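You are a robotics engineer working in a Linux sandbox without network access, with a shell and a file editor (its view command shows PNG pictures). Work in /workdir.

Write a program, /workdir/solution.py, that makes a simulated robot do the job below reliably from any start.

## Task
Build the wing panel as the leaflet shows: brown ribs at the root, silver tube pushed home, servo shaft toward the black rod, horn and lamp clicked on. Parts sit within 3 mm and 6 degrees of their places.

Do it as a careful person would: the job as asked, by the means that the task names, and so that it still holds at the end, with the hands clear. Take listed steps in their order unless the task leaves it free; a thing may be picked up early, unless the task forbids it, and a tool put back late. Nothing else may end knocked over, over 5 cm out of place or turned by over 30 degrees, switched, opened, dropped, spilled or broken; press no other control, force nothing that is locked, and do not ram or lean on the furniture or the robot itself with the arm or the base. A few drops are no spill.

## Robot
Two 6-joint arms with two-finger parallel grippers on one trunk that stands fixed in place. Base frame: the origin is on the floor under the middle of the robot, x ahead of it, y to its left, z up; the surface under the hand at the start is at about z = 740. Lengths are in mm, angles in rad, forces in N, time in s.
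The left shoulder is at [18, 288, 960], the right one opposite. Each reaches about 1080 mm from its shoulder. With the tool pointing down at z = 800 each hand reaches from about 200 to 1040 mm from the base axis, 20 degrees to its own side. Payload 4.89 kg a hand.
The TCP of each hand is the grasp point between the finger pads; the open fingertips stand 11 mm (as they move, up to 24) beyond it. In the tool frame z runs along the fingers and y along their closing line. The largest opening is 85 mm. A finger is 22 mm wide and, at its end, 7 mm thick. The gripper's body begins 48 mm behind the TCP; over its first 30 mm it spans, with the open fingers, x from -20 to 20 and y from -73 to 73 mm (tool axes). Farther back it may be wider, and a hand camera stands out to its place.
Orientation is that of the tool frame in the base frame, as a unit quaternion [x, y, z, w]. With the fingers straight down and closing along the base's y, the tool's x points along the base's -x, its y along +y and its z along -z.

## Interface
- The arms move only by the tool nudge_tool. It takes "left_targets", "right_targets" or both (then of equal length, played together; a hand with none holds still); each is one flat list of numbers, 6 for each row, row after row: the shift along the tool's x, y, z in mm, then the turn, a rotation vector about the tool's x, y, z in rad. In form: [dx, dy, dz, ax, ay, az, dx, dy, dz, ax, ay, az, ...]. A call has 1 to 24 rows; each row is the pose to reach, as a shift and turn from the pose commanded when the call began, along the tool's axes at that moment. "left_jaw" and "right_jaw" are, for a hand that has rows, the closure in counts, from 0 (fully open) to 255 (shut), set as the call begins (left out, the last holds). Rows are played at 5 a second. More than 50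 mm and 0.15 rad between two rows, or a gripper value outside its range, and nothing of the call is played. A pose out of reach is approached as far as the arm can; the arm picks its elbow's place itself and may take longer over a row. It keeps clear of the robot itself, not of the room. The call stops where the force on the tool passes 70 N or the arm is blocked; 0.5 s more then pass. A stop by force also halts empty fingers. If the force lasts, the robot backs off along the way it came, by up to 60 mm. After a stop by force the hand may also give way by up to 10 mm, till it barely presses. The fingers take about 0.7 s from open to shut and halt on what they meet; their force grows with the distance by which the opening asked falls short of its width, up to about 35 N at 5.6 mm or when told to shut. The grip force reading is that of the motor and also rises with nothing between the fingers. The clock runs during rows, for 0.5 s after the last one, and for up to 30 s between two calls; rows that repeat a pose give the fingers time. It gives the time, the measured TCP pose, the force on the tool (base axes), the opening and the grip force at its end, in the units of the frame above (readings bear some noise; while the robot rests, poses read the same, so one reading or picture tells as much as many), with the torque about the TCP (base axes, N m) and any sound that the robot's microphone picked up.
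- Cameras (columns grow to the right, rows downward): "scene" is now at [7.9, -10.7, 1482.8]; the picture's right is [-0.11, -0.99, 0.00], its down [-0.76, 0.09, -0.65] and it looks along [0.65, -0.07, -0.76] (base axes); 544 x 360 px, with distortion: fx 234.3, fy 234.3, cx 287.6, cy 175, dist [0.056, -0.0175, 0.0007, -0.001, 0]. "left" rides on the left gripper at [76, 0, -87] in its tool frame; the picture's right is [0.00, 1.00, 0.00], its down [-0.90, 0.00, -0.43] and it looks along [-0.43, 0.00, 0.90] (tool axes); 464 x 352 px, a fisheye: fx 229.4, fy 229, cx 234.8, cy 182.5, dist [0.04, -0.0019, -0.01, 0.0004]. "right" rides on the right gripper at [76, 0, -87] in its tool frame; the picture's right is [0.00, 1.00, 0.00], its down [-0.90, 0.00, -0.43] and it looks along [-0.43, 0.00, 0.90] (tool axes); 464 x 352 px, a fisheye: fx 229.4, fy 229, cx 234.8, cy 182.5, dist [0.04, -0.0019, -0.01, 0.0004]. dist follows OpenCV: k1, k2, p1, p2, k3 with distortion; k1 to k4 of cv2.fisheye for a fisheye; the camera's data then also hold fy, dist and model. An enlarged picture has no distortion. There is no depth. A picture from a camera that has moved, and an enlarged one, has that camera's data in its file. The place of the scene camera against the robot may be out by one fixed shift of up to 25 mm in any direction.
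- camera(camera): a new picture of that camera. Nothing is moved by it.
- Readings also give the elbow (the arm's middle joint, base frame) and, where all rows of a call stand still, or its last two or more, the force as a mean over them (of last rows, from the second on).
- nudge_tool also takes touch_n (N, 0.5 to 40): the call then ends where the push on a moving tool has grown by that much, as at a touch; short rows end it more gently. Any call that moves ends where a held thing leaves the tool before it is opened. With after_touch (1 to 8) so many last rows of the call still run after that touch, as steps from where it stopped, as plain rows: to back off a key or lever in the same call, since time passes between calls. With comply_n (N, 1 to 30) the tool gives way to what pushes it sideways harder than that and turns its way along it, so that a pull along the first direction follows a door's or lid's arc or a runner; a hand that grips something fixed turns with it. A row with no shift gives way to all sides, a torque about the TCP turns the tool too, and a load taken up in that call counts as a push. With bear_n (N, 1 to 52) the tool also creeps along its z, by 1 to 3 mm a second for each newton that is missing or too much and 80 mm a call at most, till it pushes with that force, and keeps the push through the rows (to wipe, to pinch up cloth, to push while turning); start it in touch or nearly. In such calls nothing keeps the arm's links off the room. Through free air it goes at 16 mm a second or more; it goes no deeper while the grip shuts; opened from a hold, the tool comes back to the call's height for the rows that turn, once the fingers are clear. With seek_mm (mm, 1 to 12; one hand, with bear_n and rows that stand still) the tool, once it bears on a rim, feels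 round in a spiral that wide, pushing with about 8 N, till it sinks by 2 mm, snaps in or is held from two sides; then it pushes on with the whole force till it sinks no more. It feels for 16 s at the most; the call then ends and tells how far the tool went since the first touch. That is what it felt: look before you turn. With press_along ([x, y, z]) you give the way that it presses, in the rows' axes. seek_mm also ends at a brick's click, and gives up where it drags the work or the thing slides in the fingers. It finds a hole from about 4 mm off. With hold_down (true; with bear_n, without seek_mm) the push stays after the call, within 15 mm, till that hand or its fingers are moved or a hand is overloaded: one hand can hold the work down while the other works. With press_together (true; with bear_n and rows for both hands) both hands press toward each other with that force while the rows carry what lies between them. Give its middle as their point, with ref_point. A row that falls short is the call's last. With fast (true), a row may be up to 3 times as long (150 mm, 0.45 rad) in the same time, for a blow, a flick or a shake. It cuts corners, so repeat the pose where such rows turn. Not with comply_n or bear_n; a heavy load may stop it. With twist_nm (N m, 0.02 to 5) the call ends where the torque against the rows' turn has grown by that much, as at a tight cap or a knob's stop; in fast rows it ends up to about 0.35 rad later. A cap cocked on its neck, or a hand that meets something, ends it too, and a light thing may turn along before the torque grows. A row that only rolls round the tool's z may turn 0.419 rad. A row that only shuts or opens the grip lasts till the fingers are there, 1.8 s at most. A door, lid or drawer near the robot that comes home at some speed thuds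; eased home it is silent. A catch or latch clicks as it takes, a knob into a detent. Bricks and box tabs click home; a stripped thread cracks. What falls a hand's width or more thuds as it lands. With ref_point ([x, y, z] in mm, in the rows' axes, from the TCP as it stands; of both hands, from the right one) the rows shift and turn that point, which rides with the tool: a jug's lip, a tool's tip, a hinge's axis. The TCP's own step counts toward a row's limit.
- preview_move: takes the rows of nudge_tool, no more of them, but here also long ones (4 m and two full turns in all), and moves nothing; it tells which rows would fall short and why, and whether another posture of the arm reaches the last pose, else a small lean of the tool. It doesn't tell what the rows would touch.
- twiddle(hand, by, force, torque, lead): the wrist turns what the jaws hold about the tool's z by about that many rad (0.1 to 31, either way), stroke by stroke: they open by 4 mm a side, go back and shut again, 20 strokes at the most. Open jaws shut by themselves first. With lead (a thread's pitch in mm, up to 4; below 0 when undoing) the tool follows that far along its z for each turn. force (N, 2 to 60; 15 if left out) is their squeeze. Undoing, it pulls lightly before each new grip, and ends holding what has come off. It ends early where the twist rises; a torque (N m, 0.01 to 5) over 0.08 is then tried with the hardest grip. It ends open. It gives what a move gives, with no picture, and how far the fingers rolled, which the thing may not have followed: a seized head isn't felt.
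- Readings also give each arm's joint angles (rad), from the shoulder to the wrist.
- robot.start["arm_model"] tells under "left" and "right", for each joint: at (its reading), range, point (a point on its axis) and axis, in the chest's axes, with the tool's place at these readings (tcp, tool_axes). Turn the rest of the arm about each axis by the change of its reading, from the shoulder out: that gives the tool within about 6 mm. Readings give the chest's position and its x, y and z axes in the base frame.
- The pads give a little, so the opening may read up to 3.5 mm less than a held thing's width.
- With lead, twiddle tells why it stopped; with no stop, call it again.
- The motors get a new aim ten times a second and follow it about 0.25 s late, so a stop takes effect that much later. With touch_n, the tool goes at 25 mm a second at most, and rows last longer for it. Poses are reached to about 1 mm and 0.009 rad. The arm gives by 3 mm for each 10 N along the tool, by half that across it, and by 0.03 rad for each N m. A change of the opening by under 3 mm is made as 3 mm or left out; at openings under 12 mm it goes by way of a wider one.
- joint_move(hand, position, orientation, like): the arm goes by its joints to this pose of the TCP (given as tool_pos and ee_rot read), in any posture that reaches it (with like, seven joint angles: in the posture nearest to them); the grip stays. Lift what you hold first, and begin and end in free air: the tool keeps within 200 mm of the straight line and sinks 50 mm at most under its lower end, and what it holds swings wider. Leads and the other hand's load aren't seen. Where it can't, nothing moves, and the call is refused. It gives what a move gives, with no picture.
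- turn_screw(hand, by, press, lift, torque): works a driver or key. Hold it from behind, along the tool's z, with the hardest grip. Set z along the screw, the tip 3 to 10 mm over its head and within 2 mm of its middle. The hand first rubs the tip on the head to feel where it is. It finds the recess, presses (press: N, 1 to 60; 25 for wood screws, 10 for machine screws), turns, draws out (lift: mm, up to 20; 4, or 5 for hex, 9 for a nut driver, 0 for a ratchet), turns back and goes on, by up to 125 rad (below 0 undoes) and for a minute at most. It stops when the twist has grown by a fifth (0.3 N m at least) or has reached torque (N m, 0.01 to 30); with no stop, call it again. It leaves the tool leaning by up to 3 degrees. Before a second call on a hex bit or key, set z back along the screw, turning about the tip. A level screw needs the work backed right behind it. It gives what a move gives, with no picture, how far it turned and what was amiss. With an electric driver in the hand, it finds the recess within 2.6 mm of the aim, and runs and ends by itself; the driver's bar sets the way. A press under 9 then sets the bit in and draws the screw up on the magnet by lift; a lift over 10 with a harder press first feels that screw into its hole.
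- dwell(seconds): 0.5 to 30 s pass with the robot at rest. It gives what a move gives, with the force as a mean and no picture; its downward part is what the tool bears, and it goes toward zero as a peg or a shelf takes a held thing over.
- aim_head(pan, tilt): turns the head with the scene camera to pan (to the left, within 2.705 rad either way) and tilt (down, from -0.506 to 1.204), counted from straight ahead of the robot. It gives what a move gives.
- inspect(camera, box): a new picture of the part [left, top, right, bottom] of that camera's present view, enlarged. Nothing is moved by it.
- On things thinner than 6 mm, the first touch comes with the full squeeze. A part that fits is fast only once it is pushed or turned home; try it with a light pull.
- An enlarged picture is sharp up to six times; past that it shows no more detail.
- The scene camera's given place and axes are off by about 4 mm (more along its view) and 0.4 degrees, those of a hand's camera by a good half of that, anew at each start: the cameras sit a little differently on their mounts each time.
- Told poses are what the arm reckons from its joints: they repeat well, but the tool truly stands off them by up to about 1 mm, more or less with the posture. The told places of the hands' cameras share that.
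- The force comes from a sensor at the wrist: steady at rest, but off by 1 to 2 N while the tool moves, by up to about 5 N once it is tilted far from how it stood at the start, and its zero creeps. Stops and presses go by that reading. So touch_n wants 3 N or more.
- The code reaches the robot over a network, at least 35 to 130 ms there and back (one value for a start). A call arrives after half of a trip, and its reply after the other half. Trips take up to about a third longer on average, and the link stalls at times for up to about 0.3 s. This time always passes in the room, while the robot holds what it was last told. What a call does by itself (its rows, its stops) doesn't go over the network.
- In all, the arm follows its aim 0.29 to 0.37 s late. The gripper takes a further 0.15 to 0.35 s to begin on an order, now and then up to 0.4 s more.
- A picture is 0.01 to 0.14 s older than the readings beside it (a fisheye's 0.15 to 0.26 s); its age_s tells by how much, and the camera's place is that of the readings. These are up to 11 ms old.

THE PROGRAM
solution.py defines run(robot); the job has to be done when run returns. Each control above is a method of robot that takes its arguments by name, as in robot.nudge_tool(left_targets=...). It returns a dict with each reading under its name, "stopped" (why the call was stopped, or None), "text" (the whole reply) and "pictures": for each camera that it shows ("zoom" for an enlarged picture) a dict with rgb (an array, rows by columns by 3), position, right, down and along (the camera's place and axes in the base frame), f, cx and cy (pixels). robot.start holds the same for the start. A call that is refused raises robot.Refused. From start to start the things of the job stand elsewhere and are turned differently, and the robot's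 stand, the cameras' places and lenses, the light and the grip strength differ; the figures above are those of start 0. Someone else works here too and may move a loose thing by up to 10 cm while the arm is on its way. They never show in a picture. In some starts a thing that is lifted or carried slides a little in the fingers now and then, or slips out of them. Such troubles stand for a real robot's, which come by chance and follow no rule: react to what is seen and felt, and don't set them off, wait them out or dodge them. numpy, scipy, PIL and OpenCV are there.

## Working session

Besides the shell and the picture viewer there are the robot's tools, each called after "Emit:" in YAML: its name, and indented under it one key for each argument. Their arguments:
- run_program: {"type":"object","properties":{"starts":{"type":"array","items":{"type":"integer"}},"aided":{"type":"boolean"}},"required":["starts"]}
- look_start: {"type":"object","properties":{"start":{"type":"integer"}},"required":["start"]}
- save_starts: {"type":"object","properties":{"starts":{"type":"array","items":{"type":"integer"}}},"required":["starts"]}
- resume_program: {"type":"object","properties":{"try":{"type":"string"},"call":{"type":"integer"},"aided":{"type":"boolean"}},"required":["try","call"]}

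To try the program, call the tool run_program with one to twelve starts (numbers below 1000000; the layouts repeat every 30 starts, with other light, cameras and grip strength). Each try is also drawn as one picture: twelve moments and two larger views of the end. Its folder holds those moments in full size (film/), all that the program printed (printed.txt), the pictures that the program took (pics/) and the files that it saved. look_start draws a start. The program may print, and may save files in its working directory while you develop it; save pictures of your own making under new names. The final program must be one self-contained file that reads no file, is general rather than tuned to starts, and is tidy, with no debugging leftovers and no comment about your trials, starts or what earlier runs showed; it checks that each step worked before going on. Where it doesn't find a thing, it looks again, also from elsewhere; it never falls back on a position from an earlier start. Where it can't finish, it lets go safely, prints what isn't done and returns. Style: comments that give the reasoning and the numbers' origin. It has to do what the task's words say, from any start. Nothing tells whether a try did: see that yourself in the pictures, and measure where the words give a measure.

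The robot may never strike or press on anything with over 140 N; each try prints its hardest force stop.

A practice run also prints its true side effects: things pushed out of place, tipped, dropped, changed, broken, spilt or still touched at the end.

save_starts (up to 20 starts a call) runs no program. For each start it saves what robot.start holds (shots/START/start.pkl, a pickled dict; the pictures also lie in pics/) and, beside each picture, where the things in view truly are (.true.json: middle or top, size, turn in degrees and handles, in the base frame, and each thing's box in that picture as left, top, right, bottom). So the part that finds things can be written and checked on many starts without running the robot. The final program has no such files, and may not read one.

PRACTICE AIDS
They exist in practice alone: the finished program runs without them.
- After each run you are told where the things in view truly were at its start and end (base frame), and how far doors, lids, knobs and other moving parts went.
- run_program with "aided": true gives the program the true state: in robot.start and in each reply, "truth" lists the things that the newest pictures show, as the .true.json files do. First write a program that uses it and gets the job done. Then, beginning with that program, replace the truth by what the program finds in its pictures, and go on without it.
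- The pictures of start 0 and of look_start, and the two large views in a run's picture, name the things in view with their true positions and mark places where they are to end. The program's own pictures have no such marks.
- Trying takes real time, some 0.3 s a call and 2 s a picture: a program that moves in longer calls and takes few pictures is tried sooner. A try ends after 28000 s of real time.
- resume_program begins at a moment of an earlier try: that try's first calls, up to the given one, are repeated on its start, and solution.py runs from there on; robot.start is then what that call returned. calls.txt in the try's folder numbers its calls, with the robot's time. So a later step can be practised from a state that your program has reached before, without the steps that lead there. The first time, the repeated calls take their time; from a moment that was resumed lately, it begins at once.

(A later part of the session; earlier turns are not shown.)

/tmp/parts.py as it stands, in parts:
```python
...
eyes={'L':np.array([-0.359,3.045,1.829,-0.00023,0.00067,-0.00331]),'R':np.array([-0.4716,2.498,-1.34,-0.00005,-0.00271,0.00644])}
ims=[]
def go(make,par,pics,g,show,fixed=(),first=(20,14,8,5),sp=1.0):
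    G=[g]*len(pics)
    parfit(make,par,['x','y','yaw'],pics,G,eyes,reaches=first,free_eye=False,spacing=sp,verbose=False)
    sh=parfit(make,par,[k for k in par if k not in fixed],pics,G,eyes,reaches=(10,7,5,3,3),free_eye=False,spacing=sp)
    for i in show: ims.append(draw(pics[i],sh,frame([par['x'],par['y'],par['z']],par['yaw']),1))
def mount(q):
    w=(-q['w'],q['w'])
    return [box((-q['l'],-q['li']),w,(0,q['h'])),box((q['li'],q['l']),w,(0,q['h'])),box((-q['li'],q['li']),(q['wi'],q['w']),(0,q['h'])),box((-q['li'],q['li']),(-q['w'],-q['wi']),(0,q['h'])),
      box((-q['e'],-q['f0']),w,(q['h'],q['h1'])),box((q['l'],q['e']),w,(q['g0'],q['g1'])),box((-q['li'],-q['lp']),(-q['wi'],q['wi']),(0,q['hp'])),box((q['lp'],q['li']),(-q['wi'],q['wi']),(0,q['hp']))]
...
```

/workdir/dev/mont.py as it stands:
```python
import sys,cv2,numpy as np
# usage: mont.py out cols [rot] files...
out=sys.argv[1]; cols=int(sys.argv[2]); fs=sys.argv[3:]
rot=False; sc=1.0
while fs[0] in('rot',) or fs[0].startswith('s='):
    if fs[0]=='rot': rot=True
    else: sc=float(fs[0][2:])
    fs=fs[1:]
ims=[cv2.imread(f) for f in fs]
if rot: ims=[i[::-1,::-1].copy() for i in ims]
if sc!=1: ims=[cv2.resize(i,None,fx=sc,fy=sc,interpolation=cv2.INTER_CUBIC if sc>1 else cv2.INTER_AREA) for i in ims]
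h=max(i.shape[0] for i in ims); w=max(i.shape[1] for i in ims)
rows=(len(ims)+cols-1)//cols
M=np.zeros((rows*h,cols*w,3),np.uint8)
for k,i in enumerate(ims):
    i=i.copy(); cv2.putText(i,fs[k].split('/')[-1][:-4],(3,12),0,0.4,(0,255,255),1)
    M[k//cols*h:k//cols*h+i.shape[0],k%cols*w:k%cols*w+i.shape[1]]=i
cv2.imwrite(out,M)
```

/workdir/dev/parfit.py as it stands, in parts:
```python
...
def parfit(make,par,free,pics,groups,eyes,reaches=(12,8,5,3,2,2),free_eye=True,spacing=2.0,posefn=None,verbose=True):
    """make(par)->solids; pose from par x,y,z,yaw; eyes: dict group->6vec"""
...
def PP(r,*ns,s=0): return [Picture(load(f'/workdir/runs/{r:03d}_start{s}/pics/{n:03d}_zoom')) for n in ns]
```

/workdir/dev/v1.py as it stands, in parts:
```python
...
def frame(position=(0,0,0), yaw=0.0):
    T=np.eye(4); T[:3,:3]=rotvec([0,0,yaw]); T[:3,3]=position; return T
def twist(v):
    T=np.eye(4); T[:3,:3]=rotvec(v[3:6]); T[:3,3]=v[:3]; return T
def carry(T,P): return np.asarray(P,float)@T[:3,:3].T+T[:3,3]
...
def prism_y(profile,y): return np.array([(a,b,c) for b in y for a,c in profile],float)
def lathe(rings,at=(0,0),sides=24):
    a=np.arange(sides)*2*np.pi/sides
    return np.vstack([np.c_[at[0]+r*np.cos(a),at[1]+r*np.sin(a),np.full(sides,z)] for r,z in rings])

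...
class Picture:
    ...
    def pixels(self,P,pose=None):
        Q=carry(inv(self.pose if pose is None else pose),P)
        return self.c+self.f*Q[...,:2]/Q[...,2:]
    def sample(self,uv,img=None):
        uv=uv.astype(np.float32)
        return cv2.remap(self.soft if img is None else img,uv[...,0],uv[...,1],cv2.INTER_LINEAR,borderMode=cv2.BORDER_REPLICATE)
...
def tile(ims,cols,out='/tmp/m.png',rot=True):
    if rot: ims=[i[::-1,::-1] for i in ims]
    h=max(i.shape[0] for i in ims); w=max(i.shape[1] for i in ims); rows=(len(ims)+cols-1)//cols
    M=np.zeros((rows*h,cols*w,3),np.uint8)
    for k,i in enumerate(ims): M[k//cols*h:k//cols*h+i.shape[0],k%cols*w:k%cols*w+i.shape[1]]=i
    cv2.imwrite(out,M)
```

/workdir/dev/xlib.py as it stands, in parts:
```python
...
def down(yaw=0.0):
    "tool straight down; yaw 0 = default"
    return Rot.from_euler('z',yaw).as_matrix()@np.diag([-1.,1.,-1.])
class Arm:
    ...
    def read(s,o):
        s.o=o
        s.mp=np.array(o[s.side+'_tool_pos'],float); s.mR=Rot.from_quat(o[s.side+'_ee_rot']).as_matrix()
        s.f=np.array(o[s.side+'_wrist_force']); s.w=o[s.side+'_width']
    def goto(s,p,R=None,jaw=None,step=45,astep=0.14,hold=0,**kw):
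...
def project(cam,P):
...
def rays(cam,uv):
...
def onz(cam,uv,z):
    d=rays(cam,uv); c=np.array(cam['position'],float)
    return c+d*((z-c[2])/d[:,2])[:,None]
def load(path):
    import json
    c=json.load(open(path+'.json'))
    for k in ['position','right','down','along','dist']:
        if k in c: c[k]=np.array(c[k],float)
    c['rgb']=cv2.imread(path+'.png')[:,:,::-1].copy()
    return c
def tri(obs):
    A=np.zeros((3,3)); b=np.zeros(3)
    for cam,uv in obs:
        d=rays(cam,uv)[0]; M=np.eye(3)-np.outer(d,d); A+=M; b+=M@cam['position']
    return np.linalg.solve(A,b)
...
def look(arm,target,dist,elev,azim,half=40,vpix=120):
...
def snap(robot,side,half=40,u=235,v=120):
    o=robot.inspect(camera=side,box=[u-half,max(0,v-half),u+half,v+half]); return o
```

View /tmp/m.png

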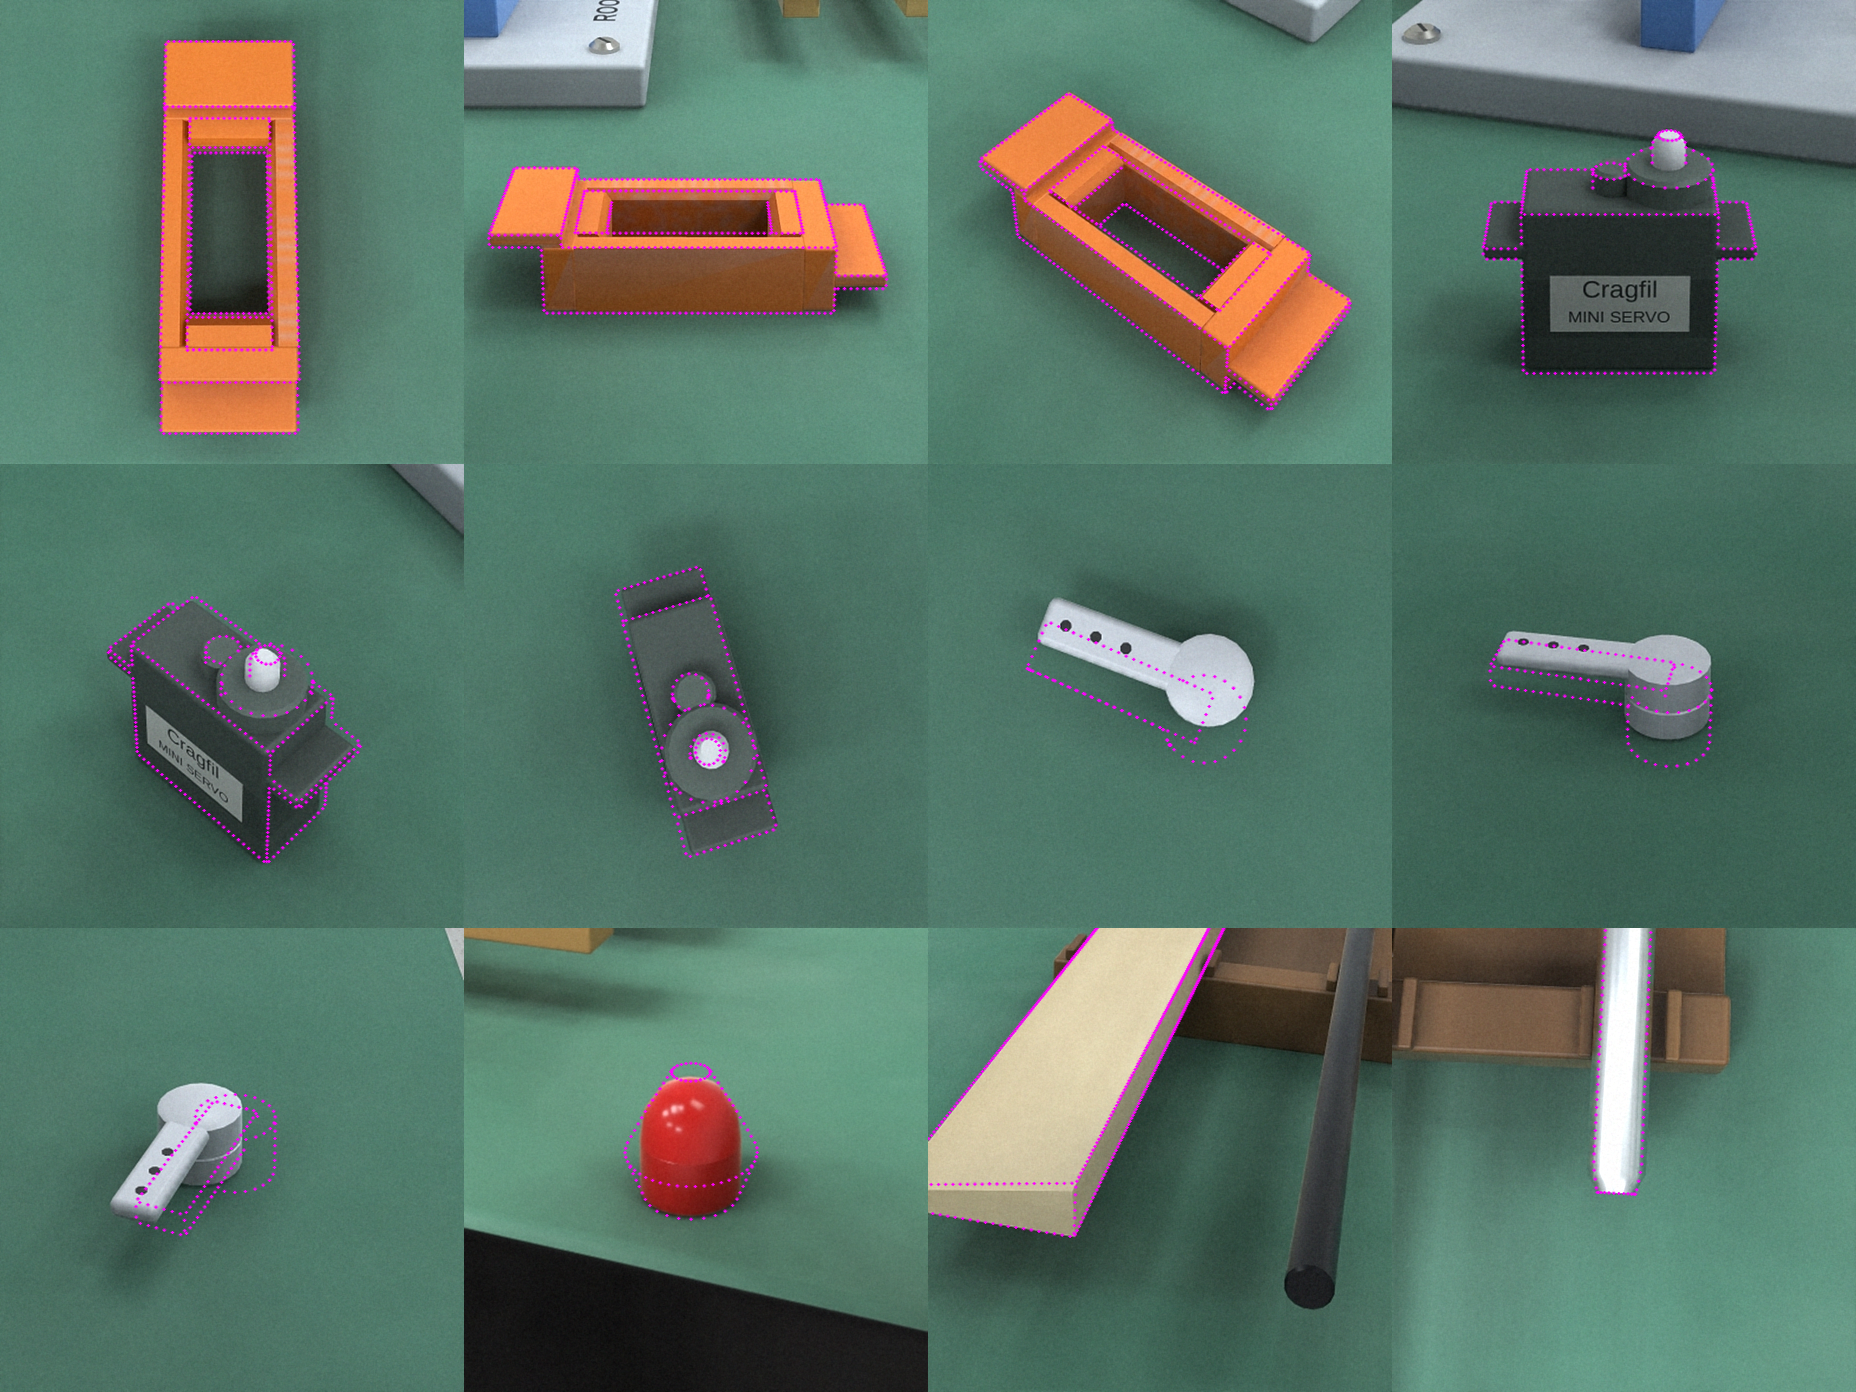

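```bash
cd /workdir; python3 - <<'E'
import re
s=open('/tmp/parts.py').read()
head=s[:s.index('def mount')]
open('/tmp/parts2.py','w').write(head+'''
def horn(q): return [lathe([(q['r'],0),(q['r'],q['h'])]),box((4,q['l']),(-q['w'],q['w']),(q['a0'],q['h']-0.3))]
go(horn,dict(x=534.7,y=219,z=739.7,yaw=np.radians(68),r=5.5,h=9.5,l=22,w=3,a0=7),PP(7,64,66,69),'L',[0,1,2],('z',))
def lamp(q): return [lathe([(q['r'],0),(q['r'],10),(q['r1'],12.5),(q['r2'],15),(2,q['h2'])])]
go(lamp,dict(x=507.2,y=-263,z=738.9,yaw=0,r=6.5,r1=6,r2=4.5,h2=16.5),PP(7,80,83),'R',[1],('yaw',))
TOP=[(0,9.2),(1.8,13),(5,16.6),(9.4,19.4),(18.5,22.9),(25,25),(40,27.3),(53.5,28),(66.5,28),(80,27),(95,25),(113.4,21.3),(126.5,18.7),(170,6.4)]
BOT=[(0,9.2),(1.8,5.7),(6,3.2),(14,1.2),(25,0.3),(40,0),(170,0)]
def slab(c0,c1,top=None):
    cs=sorted({c0,c1,*[c for c,_ in TOP+BOT if c0<c<c1]})
    return [(c-85,np.interp(c,*zip(*BOT))) for c in cs]+[(c-85,np.interp(c,*zip(*TOP)) if top is None else top) for c in cs]
def tip(q):
    S=[prism_y(slab(*a),(q['ym'],q['yi'])) for a in[(0,10.7),(10.7,17.3,15.2),(17.3,54.7),(54.7,65.3,22),(65.3,114.7),(114.7,125.3,14.3),(125.3,170)]]
    pr=np.array(slab(0,170))
    S.append(np.vstack([prism_y(pr,(q['ym'],)),prism_y(np.c_[pr[:,0]*q['kx']+q['dx'],pr[:,1]*q['kz']],(q['yo'],))]))
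    S.append(lathe([(q['rs'],22),(q['rs'],q['hs'])],(q['px'],q['py'])))
    S.append(lathe([(q['rp'],q['hs']),(q['rp'],q['h1']),(q['r2'],q['h2'])],(q['px'],q['py']),12))
    return S
go(tip,dict(x=756,y=-569,z=738.8,yaw=np.radians(14),ym=-3,yi=11,yo=-11,kx=0.98,dx=0,kz=0.7,rs=7,hs=27.5,px=3,py=1,rp=2,h1=32.5,r2=1.2,h2=34),PP(9,67,70,72,77,80),'R',[0,1,2,3,4],('z','yi'),first=(14,8,5))
pics=PP(9,75,80)
for p in pics: p.pose=p.told@twist(eyes['R'])
def rib(q): return [prism_y(slab(*a),(-2,2)) for a in[(0,10.7),(10.7,17.3,15.2),(17.3,54.7),(54.7,65.3,22),(65.3,114.7),(114.7,125.3,14.3),(125.3,170)]]
par=dict(x=752,y=-486,z=744,yaw=np.radians(-3)); sh=parfit(rib,par,['x','y','z','yaw'],pics+PP(9,72),['R']*3,eyes,reaches=(14,8,5,3),free_eye=False)
T=frame([par['x'],par['y'],par['z']],par['yaw']); p=pics[0]
X,Z=np.meshgrid(np.arange(-35,23,1/8),np.arange(35,-23,-1/8)); im=p.sample(p.pixels(carry(T,np.dstack([X,X*0-2,Z]))),p.rgb)[:,:,::-1].copy()
cv2.circle(im,((82-85+35)*8,(35-14)*8),36,(255,0,255),1); cv2.line(im,(0,35*8),(464,35*8),(255,0,255)); cv2.line(im,(80,0),(80,464),(255,0,255))
ims.append(im[::-1,::-1])
tile(ims,5)
''')
E
python3 /tmp/parts2.py 2>&1 | sed 's/np.float64//g'; python3 -c "
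import cv2; i=cv2.imread('/tmp/m.png'); cv2.imwrite('/tmp/m.png',cv2.resize(i,None,fx=0.8,fy=0.8,interpolation=cv2.INTER_AREA))"
```

```text
n 294 med 0.38 per pic [(0.29), (0.47), (0.4)]
{'x': 535.46, 'y': 218.54, 'yaw': 1.2282, 'r': 5.52, 'h': 8.81, 'l': 21.88, 'w': 2.98, 'a0': 7.42}
n 78 med 0.37 per pic [(0.35), (0.38)]
{'x': 507.15, 'y': -263.05, 'z': 739.09, 'r': 6.53, 'r1': 5.34, 'r2': 3.21, 'h2': 15.46}
n 2073 med 0.92 per pic [(0.56), (0.81), (1.76), (1.01), (0.97)]
{'x': 756.5, 'y': -570.38, 'yaw': 0.2384, 'ym': -3.15, 'yo': -11.16, 'kx': 1.0, 'dx': 2.72, 'kz': 0.68, 'rs': 6.94, 'hs': 27.07, 'px': 2.61, 'py': 1.3, 'rp': 1.81, 'h1': 31.82, 'r2': 0.6, 'h2': 33.83}
n 494 med 0.58 per pic [(0.84), (1.33), (0.4)]
{'x': 753.24, 'y': -486.83, 'z': 744.74, 'yaw': -0.0624}
```

View /tmp/m.png

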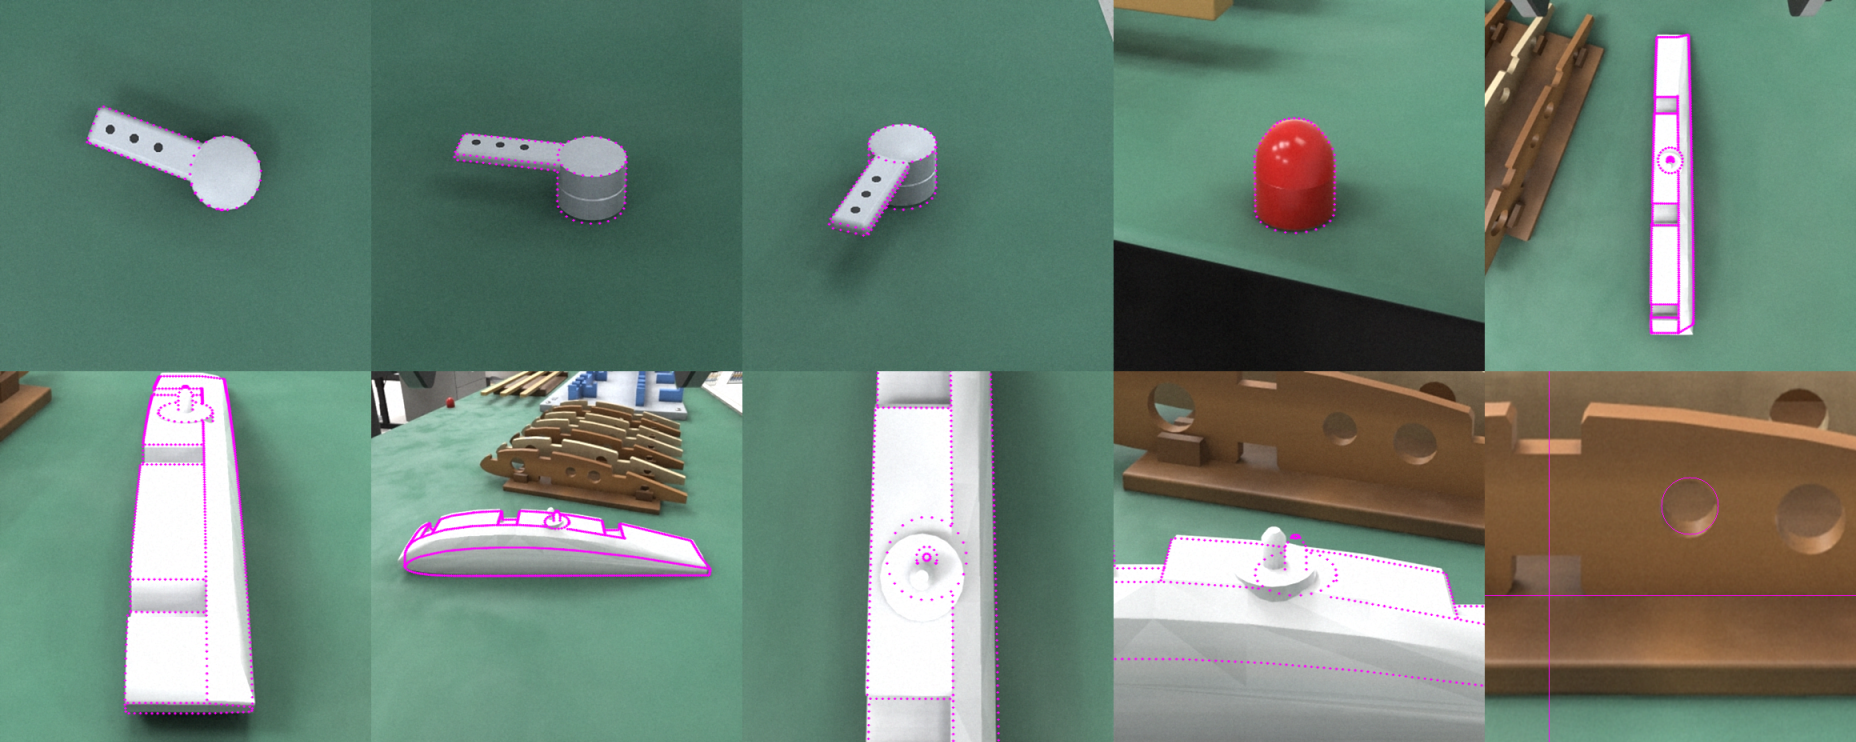

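```bash
cd /workdir; python3 - <<'E'
s=open('/tmp/parts2.py').read()
a=s.index('def horn'); b=s.index('TOP='); c=s.index('pics=PP(9,75,80)')
s=s[:a]+s[b:c].replace("x=756,y=-569,z=738.8","x=756.5,y=-570.4,z=739.1").replace("kx=0.98,dx=0,kz=0.7","kx=1,dx=0,kz=0.82").replace("px=3,py=1","px=-0.3,py=2.2").replace("('z','yi')","('z','yi','kx','dx')").replace("[0,1,2,3,4]","[1,2,3,4]")+'''
tile(ims,4)
from xlib import tri,onz
def fix(c,e):
    p=Picture(c); T=p.told@twist(e); c=dict(c); c['right'],c['down'],c['along']=T[:3,:3].T; c['position']=T[:3,3]; return c
A=fix(load('runs/009_start0/pics/077_zoom'),eyes['R']); B=fix(load('runs/009_start0/pics/080_zoom'),eyes['R'])
P=tri([(A,(463-(978-788)/.85,463-(1402-1182)/.85)),(B,(463-(1353-1182)/.85,463-(1351-1182)/.85))]); print('peg top',carry(inv(frame([756.5,-570.4,739.1],0.2384)),P))
l1=fix(load('runs/004_start0/pics/014_zoom'),eyes['L']); l2=fix(load('runs/004_start0/pics/006_zoom'),eyes['L']); l3=fix(load('runs/004_start0/pics/011_zoom'),eyes['L']); l4=fix(load('runs/004_start0/pics/003_zoom'),eyes['L'])
from xlib import rays
bl=onz(l2,[[463-194,463-(1239-928)]],742)[0]; br=onz(l4,[[463-(1612-1392),463-(1118-928)]],742)[0]; print(bl,br,np.linalg.norm(bl-br))
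u=(br-bl)/np.linalg.norm(br-bl)
for cam,uv,b in((l1,(463-207,463-37),bl),(l3,(463-(1540-1392),463-43),br)):
    d=rays(cam,[uv])[0]; t=((b-cam['position'])@u)/(d@u); print(cam['position']+t*d-b)
'''
open('/tmp/parts3.py','w').write(s)
E
python3 /tmp/parts3.py 2>&1 | sed 's/np.float64//g'
```

```text
n 2153 med 0.73 per pic [(0.38), (1.03), (1.05), (0.51), (1.29)]
{'x': 756.41, 'y': -570.23, 'yaw': 0.2347, 'ym': -3.22, 'yo': -10.91, 'kz': 0.86, 'rs': 7.31, 'hs': 28.17, 'px': -0.79, 'py': 1.94, 'rp': 1.81, 'h1': 33.88, 'r2': 1.32, 'h2': 34.32}
peg top [-0.82  2.15 34.16]
[901.98 120.58 742.  ] [ 955.49 -299.85  742.  ] 423.8194561875473
[147.87  18.82 262.94]
[148.58  18.91 264.08]
```

View /tmp/m.png

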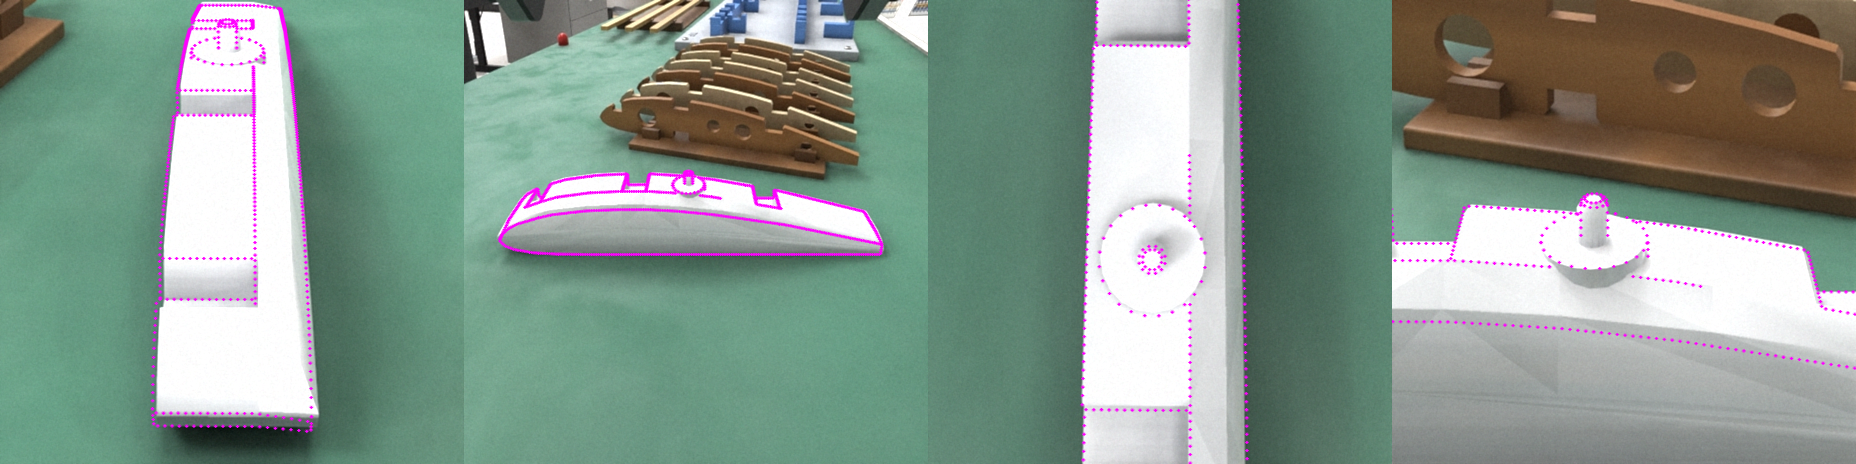

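```bash
cd /workdir; cat dev/xlib.py > solution.py; cat >> solution.py <<'E'
def run(robot):
    L=Arm(robot,'left'); Rr=Arm(robot,'right')
    def v(arm,t,d,el,az,half=40):
        p,R=look(arm,t,d,el,az)
        o=arm.goto(p,R,hold=2); 
        o=snap(robot,arm.side,half)
    s0=abs(robot.start['left_tool_pos'][0]-546.1)<1
    if s0:
        v(Rr,[975,-245,792],170,35,187,45)
        v(Rr,[975,-245,792],170,35,187,60)
        v(Rr,[1010,-140,855],200,35,187,55)
        v(Rr,[962,-140,790],190,35,187,55)
    tilt=Rot.from_euler('y',0.0).as_matrix()
    L.goto([480,620,1080],down(0.3)); Rr.goto([480,-620,1080],down(-0.3))
    print(L.mp,Rr.mp)
    o=robot.aim_head(pan=0.0,tilt=0.8); print(o['pictures'].keys())
    o=robot.camera(camera='scene'); c=o['pictures']['scene']
    for y in (420,60,-330):
        u,w=project(c,[680,y,750])[0]; h=c['f']*0.27
        robot.inspect(camera='scene',box=[int(u-h),int(w-h*.66),int(u+h),int(w+h*.66)])
    L.goto([680,330,1040],down()@Rot.from_euler('y',0.15).as_matrix()); robot.inspect(camera='left',box=[65,0,405,250])
    L.goto([480,620,1080],down(0.3));
    Rr.goto([680,-300,1040],down()@Rot.from_euler('y',0.15).as_matrix()); robot.inspect(camera='right',box=[65,0,405,250])
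E
```

```text
(no output)
```

Emit:
run_program:
  starts: [0,6,10,14,17,18]
  aided: true

```text
start 0: the program ran to its end; ended at 25 s after 20 calls; force stops 0; side effects: none; picture: runs/010_start0/film.png
truly, at the start (base frame, mm): spruce spar middle [545.0, -56.0, 757.0], turned -89.0 degrees; spruce spar middle [579.0, -56.0, 757.0], turned -89.0 degrees; spruce spar middle [613.0, -55.0, 757.0], turned -89.0 degrees; plywood rib middle [756.0, -426.0, 759.0], turned -93.0 degrees; plywood rib middle [761.0, -336.0, 759.0], turned -93.0 degrees; plywood rib middle [752.0, -486.0, 759.0], turned -93.0 degrees; balsa rib middle [763.0, -306.0, 759.0], turned -93.0 degrees; balsa rib middle [758.0, -396.0, 759.0], turned -93.0 degrees; balsa rib middle [754.0, -456.0, 759.0], turned -93.0 degrees; balsa rib middle [759.0, -366.0, 759.0], turned -93.0 degrees; white wing tip middle [756.0, -569.0, 757.0], turned -76.0 degrees; carbon rod middle [676.0, 358.0, 757.0], turned -3.0 degrees; aluminium joiner tube middle [675.0, 322.0, 758.0], turned -3.0 degrees; trailing edge strip middle [678.0, 401.0, 756.0], turned -3.0 degrees; servo mount middle [988.0, 221.0, 747.0], turned 86.0 degrees; aileron servo middle [784.0, 216.0, 757.0], turned 16.0 degrees
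truly, at the end (base frame, mm): spruce spar middle [545.0, -56.0, 757.0], turned -89.0 degrees; spruce spar middle [579.0, -56.0, 757.0], turned -89.0 degrees; spruce spar middle [613.0, -55.0, 757.0], turned -89.0 degrees; plywood rib middle [756.0, -426.0, 759.0], turned -93.0 degrees; plywood rib middle [761.0, -336.0, 759.0], turned -93.0 degrees; plywood rib middle [752.0, -486.0, 759.0], turned -93.0 degrees; balsa rib middle [763.0, -306.0, 759.0], turned -93.0 degrees; balsa rib middle [758.0, -396.0, 759.0], turned -93.0 degrees; balsa rib middle [754.0, -456.0, 759.0], turned -93.0 degrees; balsa rib middle [759.0, -366.0, 759.0], turned -93.0 degrees; white wing tip middle [756.0, -569.0, 757.0], turned -76.0 degrees; carbon rod middle [676.0, 358.0, 757.0], turned -3.0 degrees; aluminium joiner tube middle [675.0, 322.0, 758.0], turned -3.0 degrees; trailing edge strip middle [678.0, 401.0, 756.0], turned -3.0 degrees; servo mount middle [988.0, 221.0, 747.0], turned 86.0 degrees; aileron servo middle [784.0, 216.0, 757.0], turned 16.0 degrees
[ 479.9  619.9 1079.8] [ 479.8 -619.6 1080.5]
dict_keys([])

start 6: the program ran to its end; ended at 16 s after 12 calls; force stops 0; side effects: none; picture: runs/010_start6/film.png
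truly, at the start (base frame, mm): spruce spar middle [427.0, 116.0, 757.0], turned -89.0 degrees; spruce spar middle [461.0, 116.0, 757.0], turned -89.0 degrees; spruce spar middle [495.0, 117.0, 757.0], turned -89.0 degrees; plywood rib middle [670.0, -275.0, 759.0], turned -90.0 degrees; plywood rib middle [670.0, -185.0, 759.0], turned -90.0 degrees; plywood rib middle [670.0, -335.0, 759.0], turned -90.0 degrees; balsa rib middle [670.0, -155.0, 759.0], turned -90.0 degrees; balsa rib middle [670.0, -245.0, 759.0], turned -90.0 degrees; balsa rib middle [670.0, -305.0, 759.0], turned -90.0 degrees; balsa rib middle [670.0, -215.0, 759.0], turned -90.0 degrees; white wing tip middle [513.0, -250.0, 757.0], turned 148.0 degrees; carbon rod middle [649.0, 517.0, 757.0], turned -5.0 degrees; aluminium joiner tube middle [646.0, 481.0, 758.0], turned -5.0 degrees; trailing edge strip middle [653.0, 560.0, 756.0], turned -5.0 degrees; servo mount middle [662.0, 422.0, 747.0], turned 70.0 degrees; aileron servo middle [585.0, 361.0, 757.0], turned 81.0 degrees
truly, at the end (base frame, mm): spruce spar middle [427.0, 116.0, 757.0], turned -89.0 degrees; spruce spar middle [461.0, 116.0, 757.0], turned -89.0 degrees; spruce spar middle [495.0, 117.0, 757.0], turned -89.0 degrees; plywood rib middle [670.0, -275.0, 759.0], turned -90.0 degrees; plywood rib middle [670.0, -185.0, 759.0], turned -90.0 degrees; plywood rib middle [670.0, -335.0, 759.0], turned -90.0 degrees; balsa rib middle [670.0, -155.0, 759.0], turned -90.0 degrees; balsa rib middle [670.0, -245.0, 759.0], turned -90.0 degrees; balsa rib middle [670.0, -305.0, 759.0], turned -90.0 degrees; balsa rib middle [670.0, -215.0, 759.0], turned -90.0 degrees; white wing tip middle [513.0, -250.0, 757.0], turned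 148.0 degrees; carbon rod middle [649.0, 517.0, 757.0], turned -5.0 degrees; aluminium joiner tube middle [646.0, 481.0, 758.0], turned -5.0 degrees; trailing edge strip middle [653.0, 560.0, 756.0], turned -5.0 degrees; servo mount middle [662.0, 422.0, 747.0], turned 70.0 degrees; aileron servo middle [585.0, 361.0, 757.0], turned 81.0 degrees
[ 479.1  620.1 1080.2] [ 479.4 -620.2 1079.8]
dict_keys([])

start 10: the program ran to its end; ended at 14 s after 12 calls; force stops 0; side effects: none; picture: runs/010_start10/film.png
truly, at the start (base frame, mm): spruce spar middle [435.0, 19.0, 757.0], turned -92.0 degrees; spruce spar middle [469.0, 18.0, 757.0], turned -92.0 degrees; spruce spar middle [503.0, 17.0, 757.0], turned -92.0 degrees; plywood rib middle [731.0, -350.0, 759.0], turned -70.0 degrees; plywood rib middle [700.0, -265.0, 759.0], turned -70.0 degrees; plywood rib middle [751.0, -406.0, 759.0], turned -70.0 degrees; balsa rib middle [690.0, -237.0, 759.0], turned -70.0 degrees; balsa rib middle [721.0, -322.0, 759.0], turned -70.0 degrees; balsa rib middle [741.0, -378.0, 759.0], turned -70.0 degrees; balsa rib middle [710.0, -293.0, 759.0], turned -70.0 degrees; white wing tip middle [496.0, -358.0, 757.0], turned -8.0 degrees; carbon rod middle [722.0, 434.0, 757.0], turned -16.0 degrees; aluminium joiner tube middle [712.0, 399.0, 758.0], turned -16.0 degrees; trailing edge strip middle [734.0, 475.0, 756.0], turned -16.0 degrees; servo mount middle [746.0, 304.0, 747.0], turned -12.0 degrees; aileron servo middle [669.0, 324.0, 757.0], turned -2.0 degrees
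truly, at the end (base frame, mm): spruce spar middle [435.0, 19.0, 757.0], turned -92.0 degrees; spruce spar middle [469.0, 18.0, 757.0], turned -92.0 degrees; spruce spar middle [503.0, 17.0, 757.0], turned -92.0 degrees; plywood rib middle [731.0, -350.0, 759.0], turned -70.0 degrees; plywood rib middle [700.0, -265.0, 759.0], turned -70.0 degrees; plywood rib middle [751.0, -406.0, 759.0], turned -70.0 degrees; balsa rib middle [690.0, -237.0, 759.0], turned -70.0 degrees; balsa rib middle [721.0, -322.0, 759.0], turned -70.0 degrees; balsa rib middle [741.0, -378.0, 759.0], turned -70.0 degrees; balsa rib middle [710.0, -293.0, 759.0], turned -70.0 degrees; white wing tip middle [496.0, -358.0, 757.0], turned -8.0 degrees; carbon rod middle [722.0, 434.0, 757.0], turned -16.0 degrees; aluminium joiner tube middle [712.0, 399.0, 758.0], turned -16.0 degrees; trailing edge strip middle [734.0, 475.0, 756.0], turned -16.0 degrees; servo mount middle [746.0, 304.0, 747.0], turned -12.0 degrees; aileron servo middle [669.0, 324.0, 757.0], turned -2.0 degrees
[ 479.6  620.4 1080. ] [ 480.  -620.6 1079.7]
dict_keys([])

start 14: the program ran to its end; ended at 14 s after 12 calls; force stops 0; side effects: none; picture: runs/010_start14/film.png
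truly, at the start (base frame, mm): spruce spar middle [382.0, 118.0, 757.0], turned -85.0 degrees; spruce spar middle [416.0, 121.0, 757.0], turned -85.0 degrees; spruce spar middle [449.0, 124.0, 757.0], turned -85.0 degrees; plywood rib middle [660.0, -296.0, 759.0], turned -78.0 degrees; plywood rib middle [642.0, -208.0, 759.0], turned -78.0 degrees; plywood rib middle [673.0, -355.0, 759.0], turned -78.0 degrees; balsa rib middle [636.0, -178.0, 759.0], turned -78.0 degrees; balsa rib middle [654.0, -267.0, 759.0], turned -78.0 degrees; balsa rib middle [666.0, -325.0, 759.0], turned -78.0 degrees; balsa rib middle [648.0, -237.0, 759.0], turned -78.0 degrees; white wing tip middle [429.0, -292.0, 757.0], turned -106.0 degrees; carbon rod middle [535.0, 492.0, 757.0], turned 12.0 degrees; aluminium joiner tube middle [542.0, 457.0, 758.0], turned 12.0 degrees; trailing edge strip middle [526.0, 534.0, 756.0], turned 12.0 degrees; servo mount middle [409.0, 387.0, 747.0], turned -9.0 degrees; aileron servo middle [632.0, 355.0, 757.0], turned 87.0 degrees
truly, at the end (base frame, mm): spruce spar middle [382.0, 118.0, 757.0], turned -85.0 degrees; spruce spar middle [416.0, 121.0, 757.0], turned -85.0 degrees; spruce spar middle [449.0, 124.0, 757.0], turned -85.0 degrees; plywood rib middle [660.0, -296.0, 759.0], turned -78.0 degrees; plywood rib middle [642.0, -208.0, 759.0], turned -78.0 degrees; plywood rib middle [673.0, -355.0, 759.0], turned -78.0 degrees; balsa rib middle [636.0, -178.0, 759.0], turned -78.0 degrees; balsa rib middle [654.0, -267.0, 759.0], turned -78.0 degrees; balsa rib middle [666.0, -325.0, 759.0], turned -78.0 degrees; balsa rib middle [648.0, -237.0, 759.0], turned -78.0 degrees; white wing tip middle [429.0, -292.0, 757.0], turned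 -106.0 degrees; carbon rod middle [535.0, 492.0, 757.0], turned 12.0 degrees; aluminium joiner tube middle [542.0, 457.0, 758.0], turned 12.0 degrees; trailing edge strip middle [526.0, 534.0, 756.0], turned 12.0 degrees; servo mount middle [409.0, 387.0, 747.0], turned -9.0 degrees; aileron servo middle [632.0, 355.0, 757.0], turned 87.0 degrees
[ 479.4  620.3 1080.1] [ 479.3 -620.4 1080.1]
dict_keys([])

start 17: the program ran to its end; ended at 15 s after 12 calls; force stops 0; side effects: none; picture: runs/010_start17/film.png
truly, at the start (base frame, mm): spruce spar middle [540.0, 177.0, 757.0], turned -87.0 degrees; spruce spar middle [574.0, 179.0, 757.0], turned -87.0 degrees; spruce spar middle [608.0, 181.0, 757.0], turned -87.0 degrees; plywood rib middle [783.0, -219.0, 759.0], turned -88.0 degrees; plywood rib middle [780.0, -129.0, 759.0], turned -88.0 degrees; plywood rib middle [785.0, -279.0, 759.0], turned -88.0 degrees; balsa rib middle [779.0, -99.0, 759.0], turned -88.0 degrees; balsa rib middle [782.0, -189.0, 759.0], turned -88.0 degrees; balsa rib middle [784.0, -249.0, 759.0], turned -88.0 degrees; balsa rib middle [781.0, -159.0, 759.0], turned -88.0 degrees; white wing tip middle [578.0, -181.0, 757.0], turned 41.0 degrees; carbon rod middle [790.0, 575.0, 757.0], turned -13.0 degrees; aluminium joiner tube middle [782.0, 540.0, 758.0], turned -13.0 degrees; trailing edge strip middle [800.0, 617.0, 756.0], turned -13.0 degrees; servo mount middle [846.0, 415.0, 747.0], turned 5.0 degrees; aileron servo middle [694.0, 400.0, 757.0], turned -4.0 degrees
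truly, at the end (base frame, mm): spruce spar middle [540.0, 177.0, 757.0], turned -87.0 degrees; spruce spar middle [574.0, 179.0, 757.0], turned -87.0 degrees; spruce spar middle [608.0, 181.0, 757.0], turned -87.0 degrees; plywood rib middle [783.0, -219.0, 759.0], turned -88.0 degrees; plywood rib middle [780.0, -129.0, 759.0], turned -88.0 degrees; plywood rib middle [785.0, -279.0, 759.0], turned -88.0 degrees; balsa rib middle [779.0, -99.0, 759.0], turned -88.0 degrees; balsa rib middle [782.0, -189.0, 759.0], turned -88.0 degrees; balsa rib middle [784.0, -249.0, 759.0], turned -88.0 degrees; balsa rib middle [781.0, -159.0, 759.0], turned -88.0 degrees; white wing tip middle [578.0, -181.0, 757.0], turned 41.0 degrees; carbon rod middle [790.0, 575.0, 757.0], turned -13.0 degrees; aluminium joiner tube middle [782.0, 540.0, 758.0], turned -13.0 degrees; trailing edge strip middle [800.0, 617.0, 756.0], turned -13.0 degrees; servo mount middle [846.0, 415.0, 747.0], turned 5.0 degrees; aileron servo middle [694.0, 400.0, 757.0], turned -4.0 degrees
[ 479.4  620.4 1080.1] [ 479.7 -620.6 1079.7]
dict_keys([])

start 18: the program ran to its end; ended at 17 s after 12 calls; force stops 0; side effects: none; picture: runs/010_start18/film.png
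truly, at the start (base frame, mm): spruce spar middle [421.0, 15.0, 757.0], turned -89.0 degrees; spruce spar middle [455.0, 15.0, 757.0], turned -89.0 degrees; spruce spar middle [489.0, 15.0, 757.0], turned -89.0 degrees; plywood rib middle [674.0, -384.0, 759.0], turned -86.0 degrees; plywood rib middle [668.0, -294.0, 759.0], turned -86.0 degrees; plywood rib middle [678.0, -444.0, 759.0], turned -86.0 degrees; balsa rib middle [666.0, -264.0, 759.0], turned -86.0 degrees; balsa rib middle [672.0, -354.0, 759.0], turned -86.0 degrees; balsa rib middle [676.0, -414.0, 759.0], turned -86.0 degrees; balsa rib middle [670.0, -324.0, 759.0], turned -86.0 degrees; white wing tip middle [485.0, -350.0, 757.0], turned 67.0 degrees; carbon rod middle [670.0, 393.0, 757.0], turned 3.0 degrees; aluminium joiner tube middle [672.0, 358.0, 758.0], turned 3.0 degrees; trailing edge strip middle [668.0, 437.0, 756.0], turned 3.0 degrees; servo mount middle [854.0, 169.0, 747.0], turned -27.0 degrees; aileron servo middle [657.0, 249.0, 757.0], turned -134.0 degrees
truly, at the end (base frame, mm): spruce spar middle [421.0, 15.0, 757.0], turned -89.0 degrees; spruce spar middle [455.0, 15.0, 757.0], turned -89.0 degrees; spruce spar middle [489.0, 15.0, 757.0], turned -89.0 degrees; plywood rib middle [674.0, -384.0, 759.0], turned -86.0 degrees; plywood rib middle [668.0, -294.0, 759.0], turned -86.0 degrees; plywood rib middle [678.0, -444.0, 759.0], turned -86.0 degrees; balsa rib middle [666.0, -264.0, 759.0], turned -86.0 degrees; balsa rib middle [672.0, -354.0, 759.0], turned -86.0 degrees; balsa rib middle [676.0, -414.0, 759.0], turned -86.0 degrees; balsa rib middle [670.0, -324.0, 759.0], turned -86.0 degrees; white wing tip middle [485.0, -350.0, 757.0], turned 67.0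 degrees; carbon rod middle [670.0, 393.0, 757.0], turned 3.0 degrees; aluminium joiner tube middle [672.0, 358.0, 758.0], turned 3.0 degrees; trailing edge strip middle [668.0, 437.0, 756.0], turned 3.0 degrees; servo mount middle [854.0, 169.0, 747.0], turned -27.0 degrees; aileron servo middle [657.0, 249.0, 757.0], turned -134.0 degrees
[ 479.7  620.1 1079.9] [ 479.  -620.2 1079.7]
dict_keys([])
```

```bash
cd /workdir; ls runs; R=$(ls -d runs/*start0 | tail -1); python3 dev/mont.py /tmp/m.png 4 rot $(ls $R/pics/*zoom.png | head -4)
```

```text
002_start1
003_start0
004_start0
005_start0
006_start0
007_start0
008_start0
009_start0
010_start0
010_start10
010_start14
010_start17
010_start18
010_start6
```

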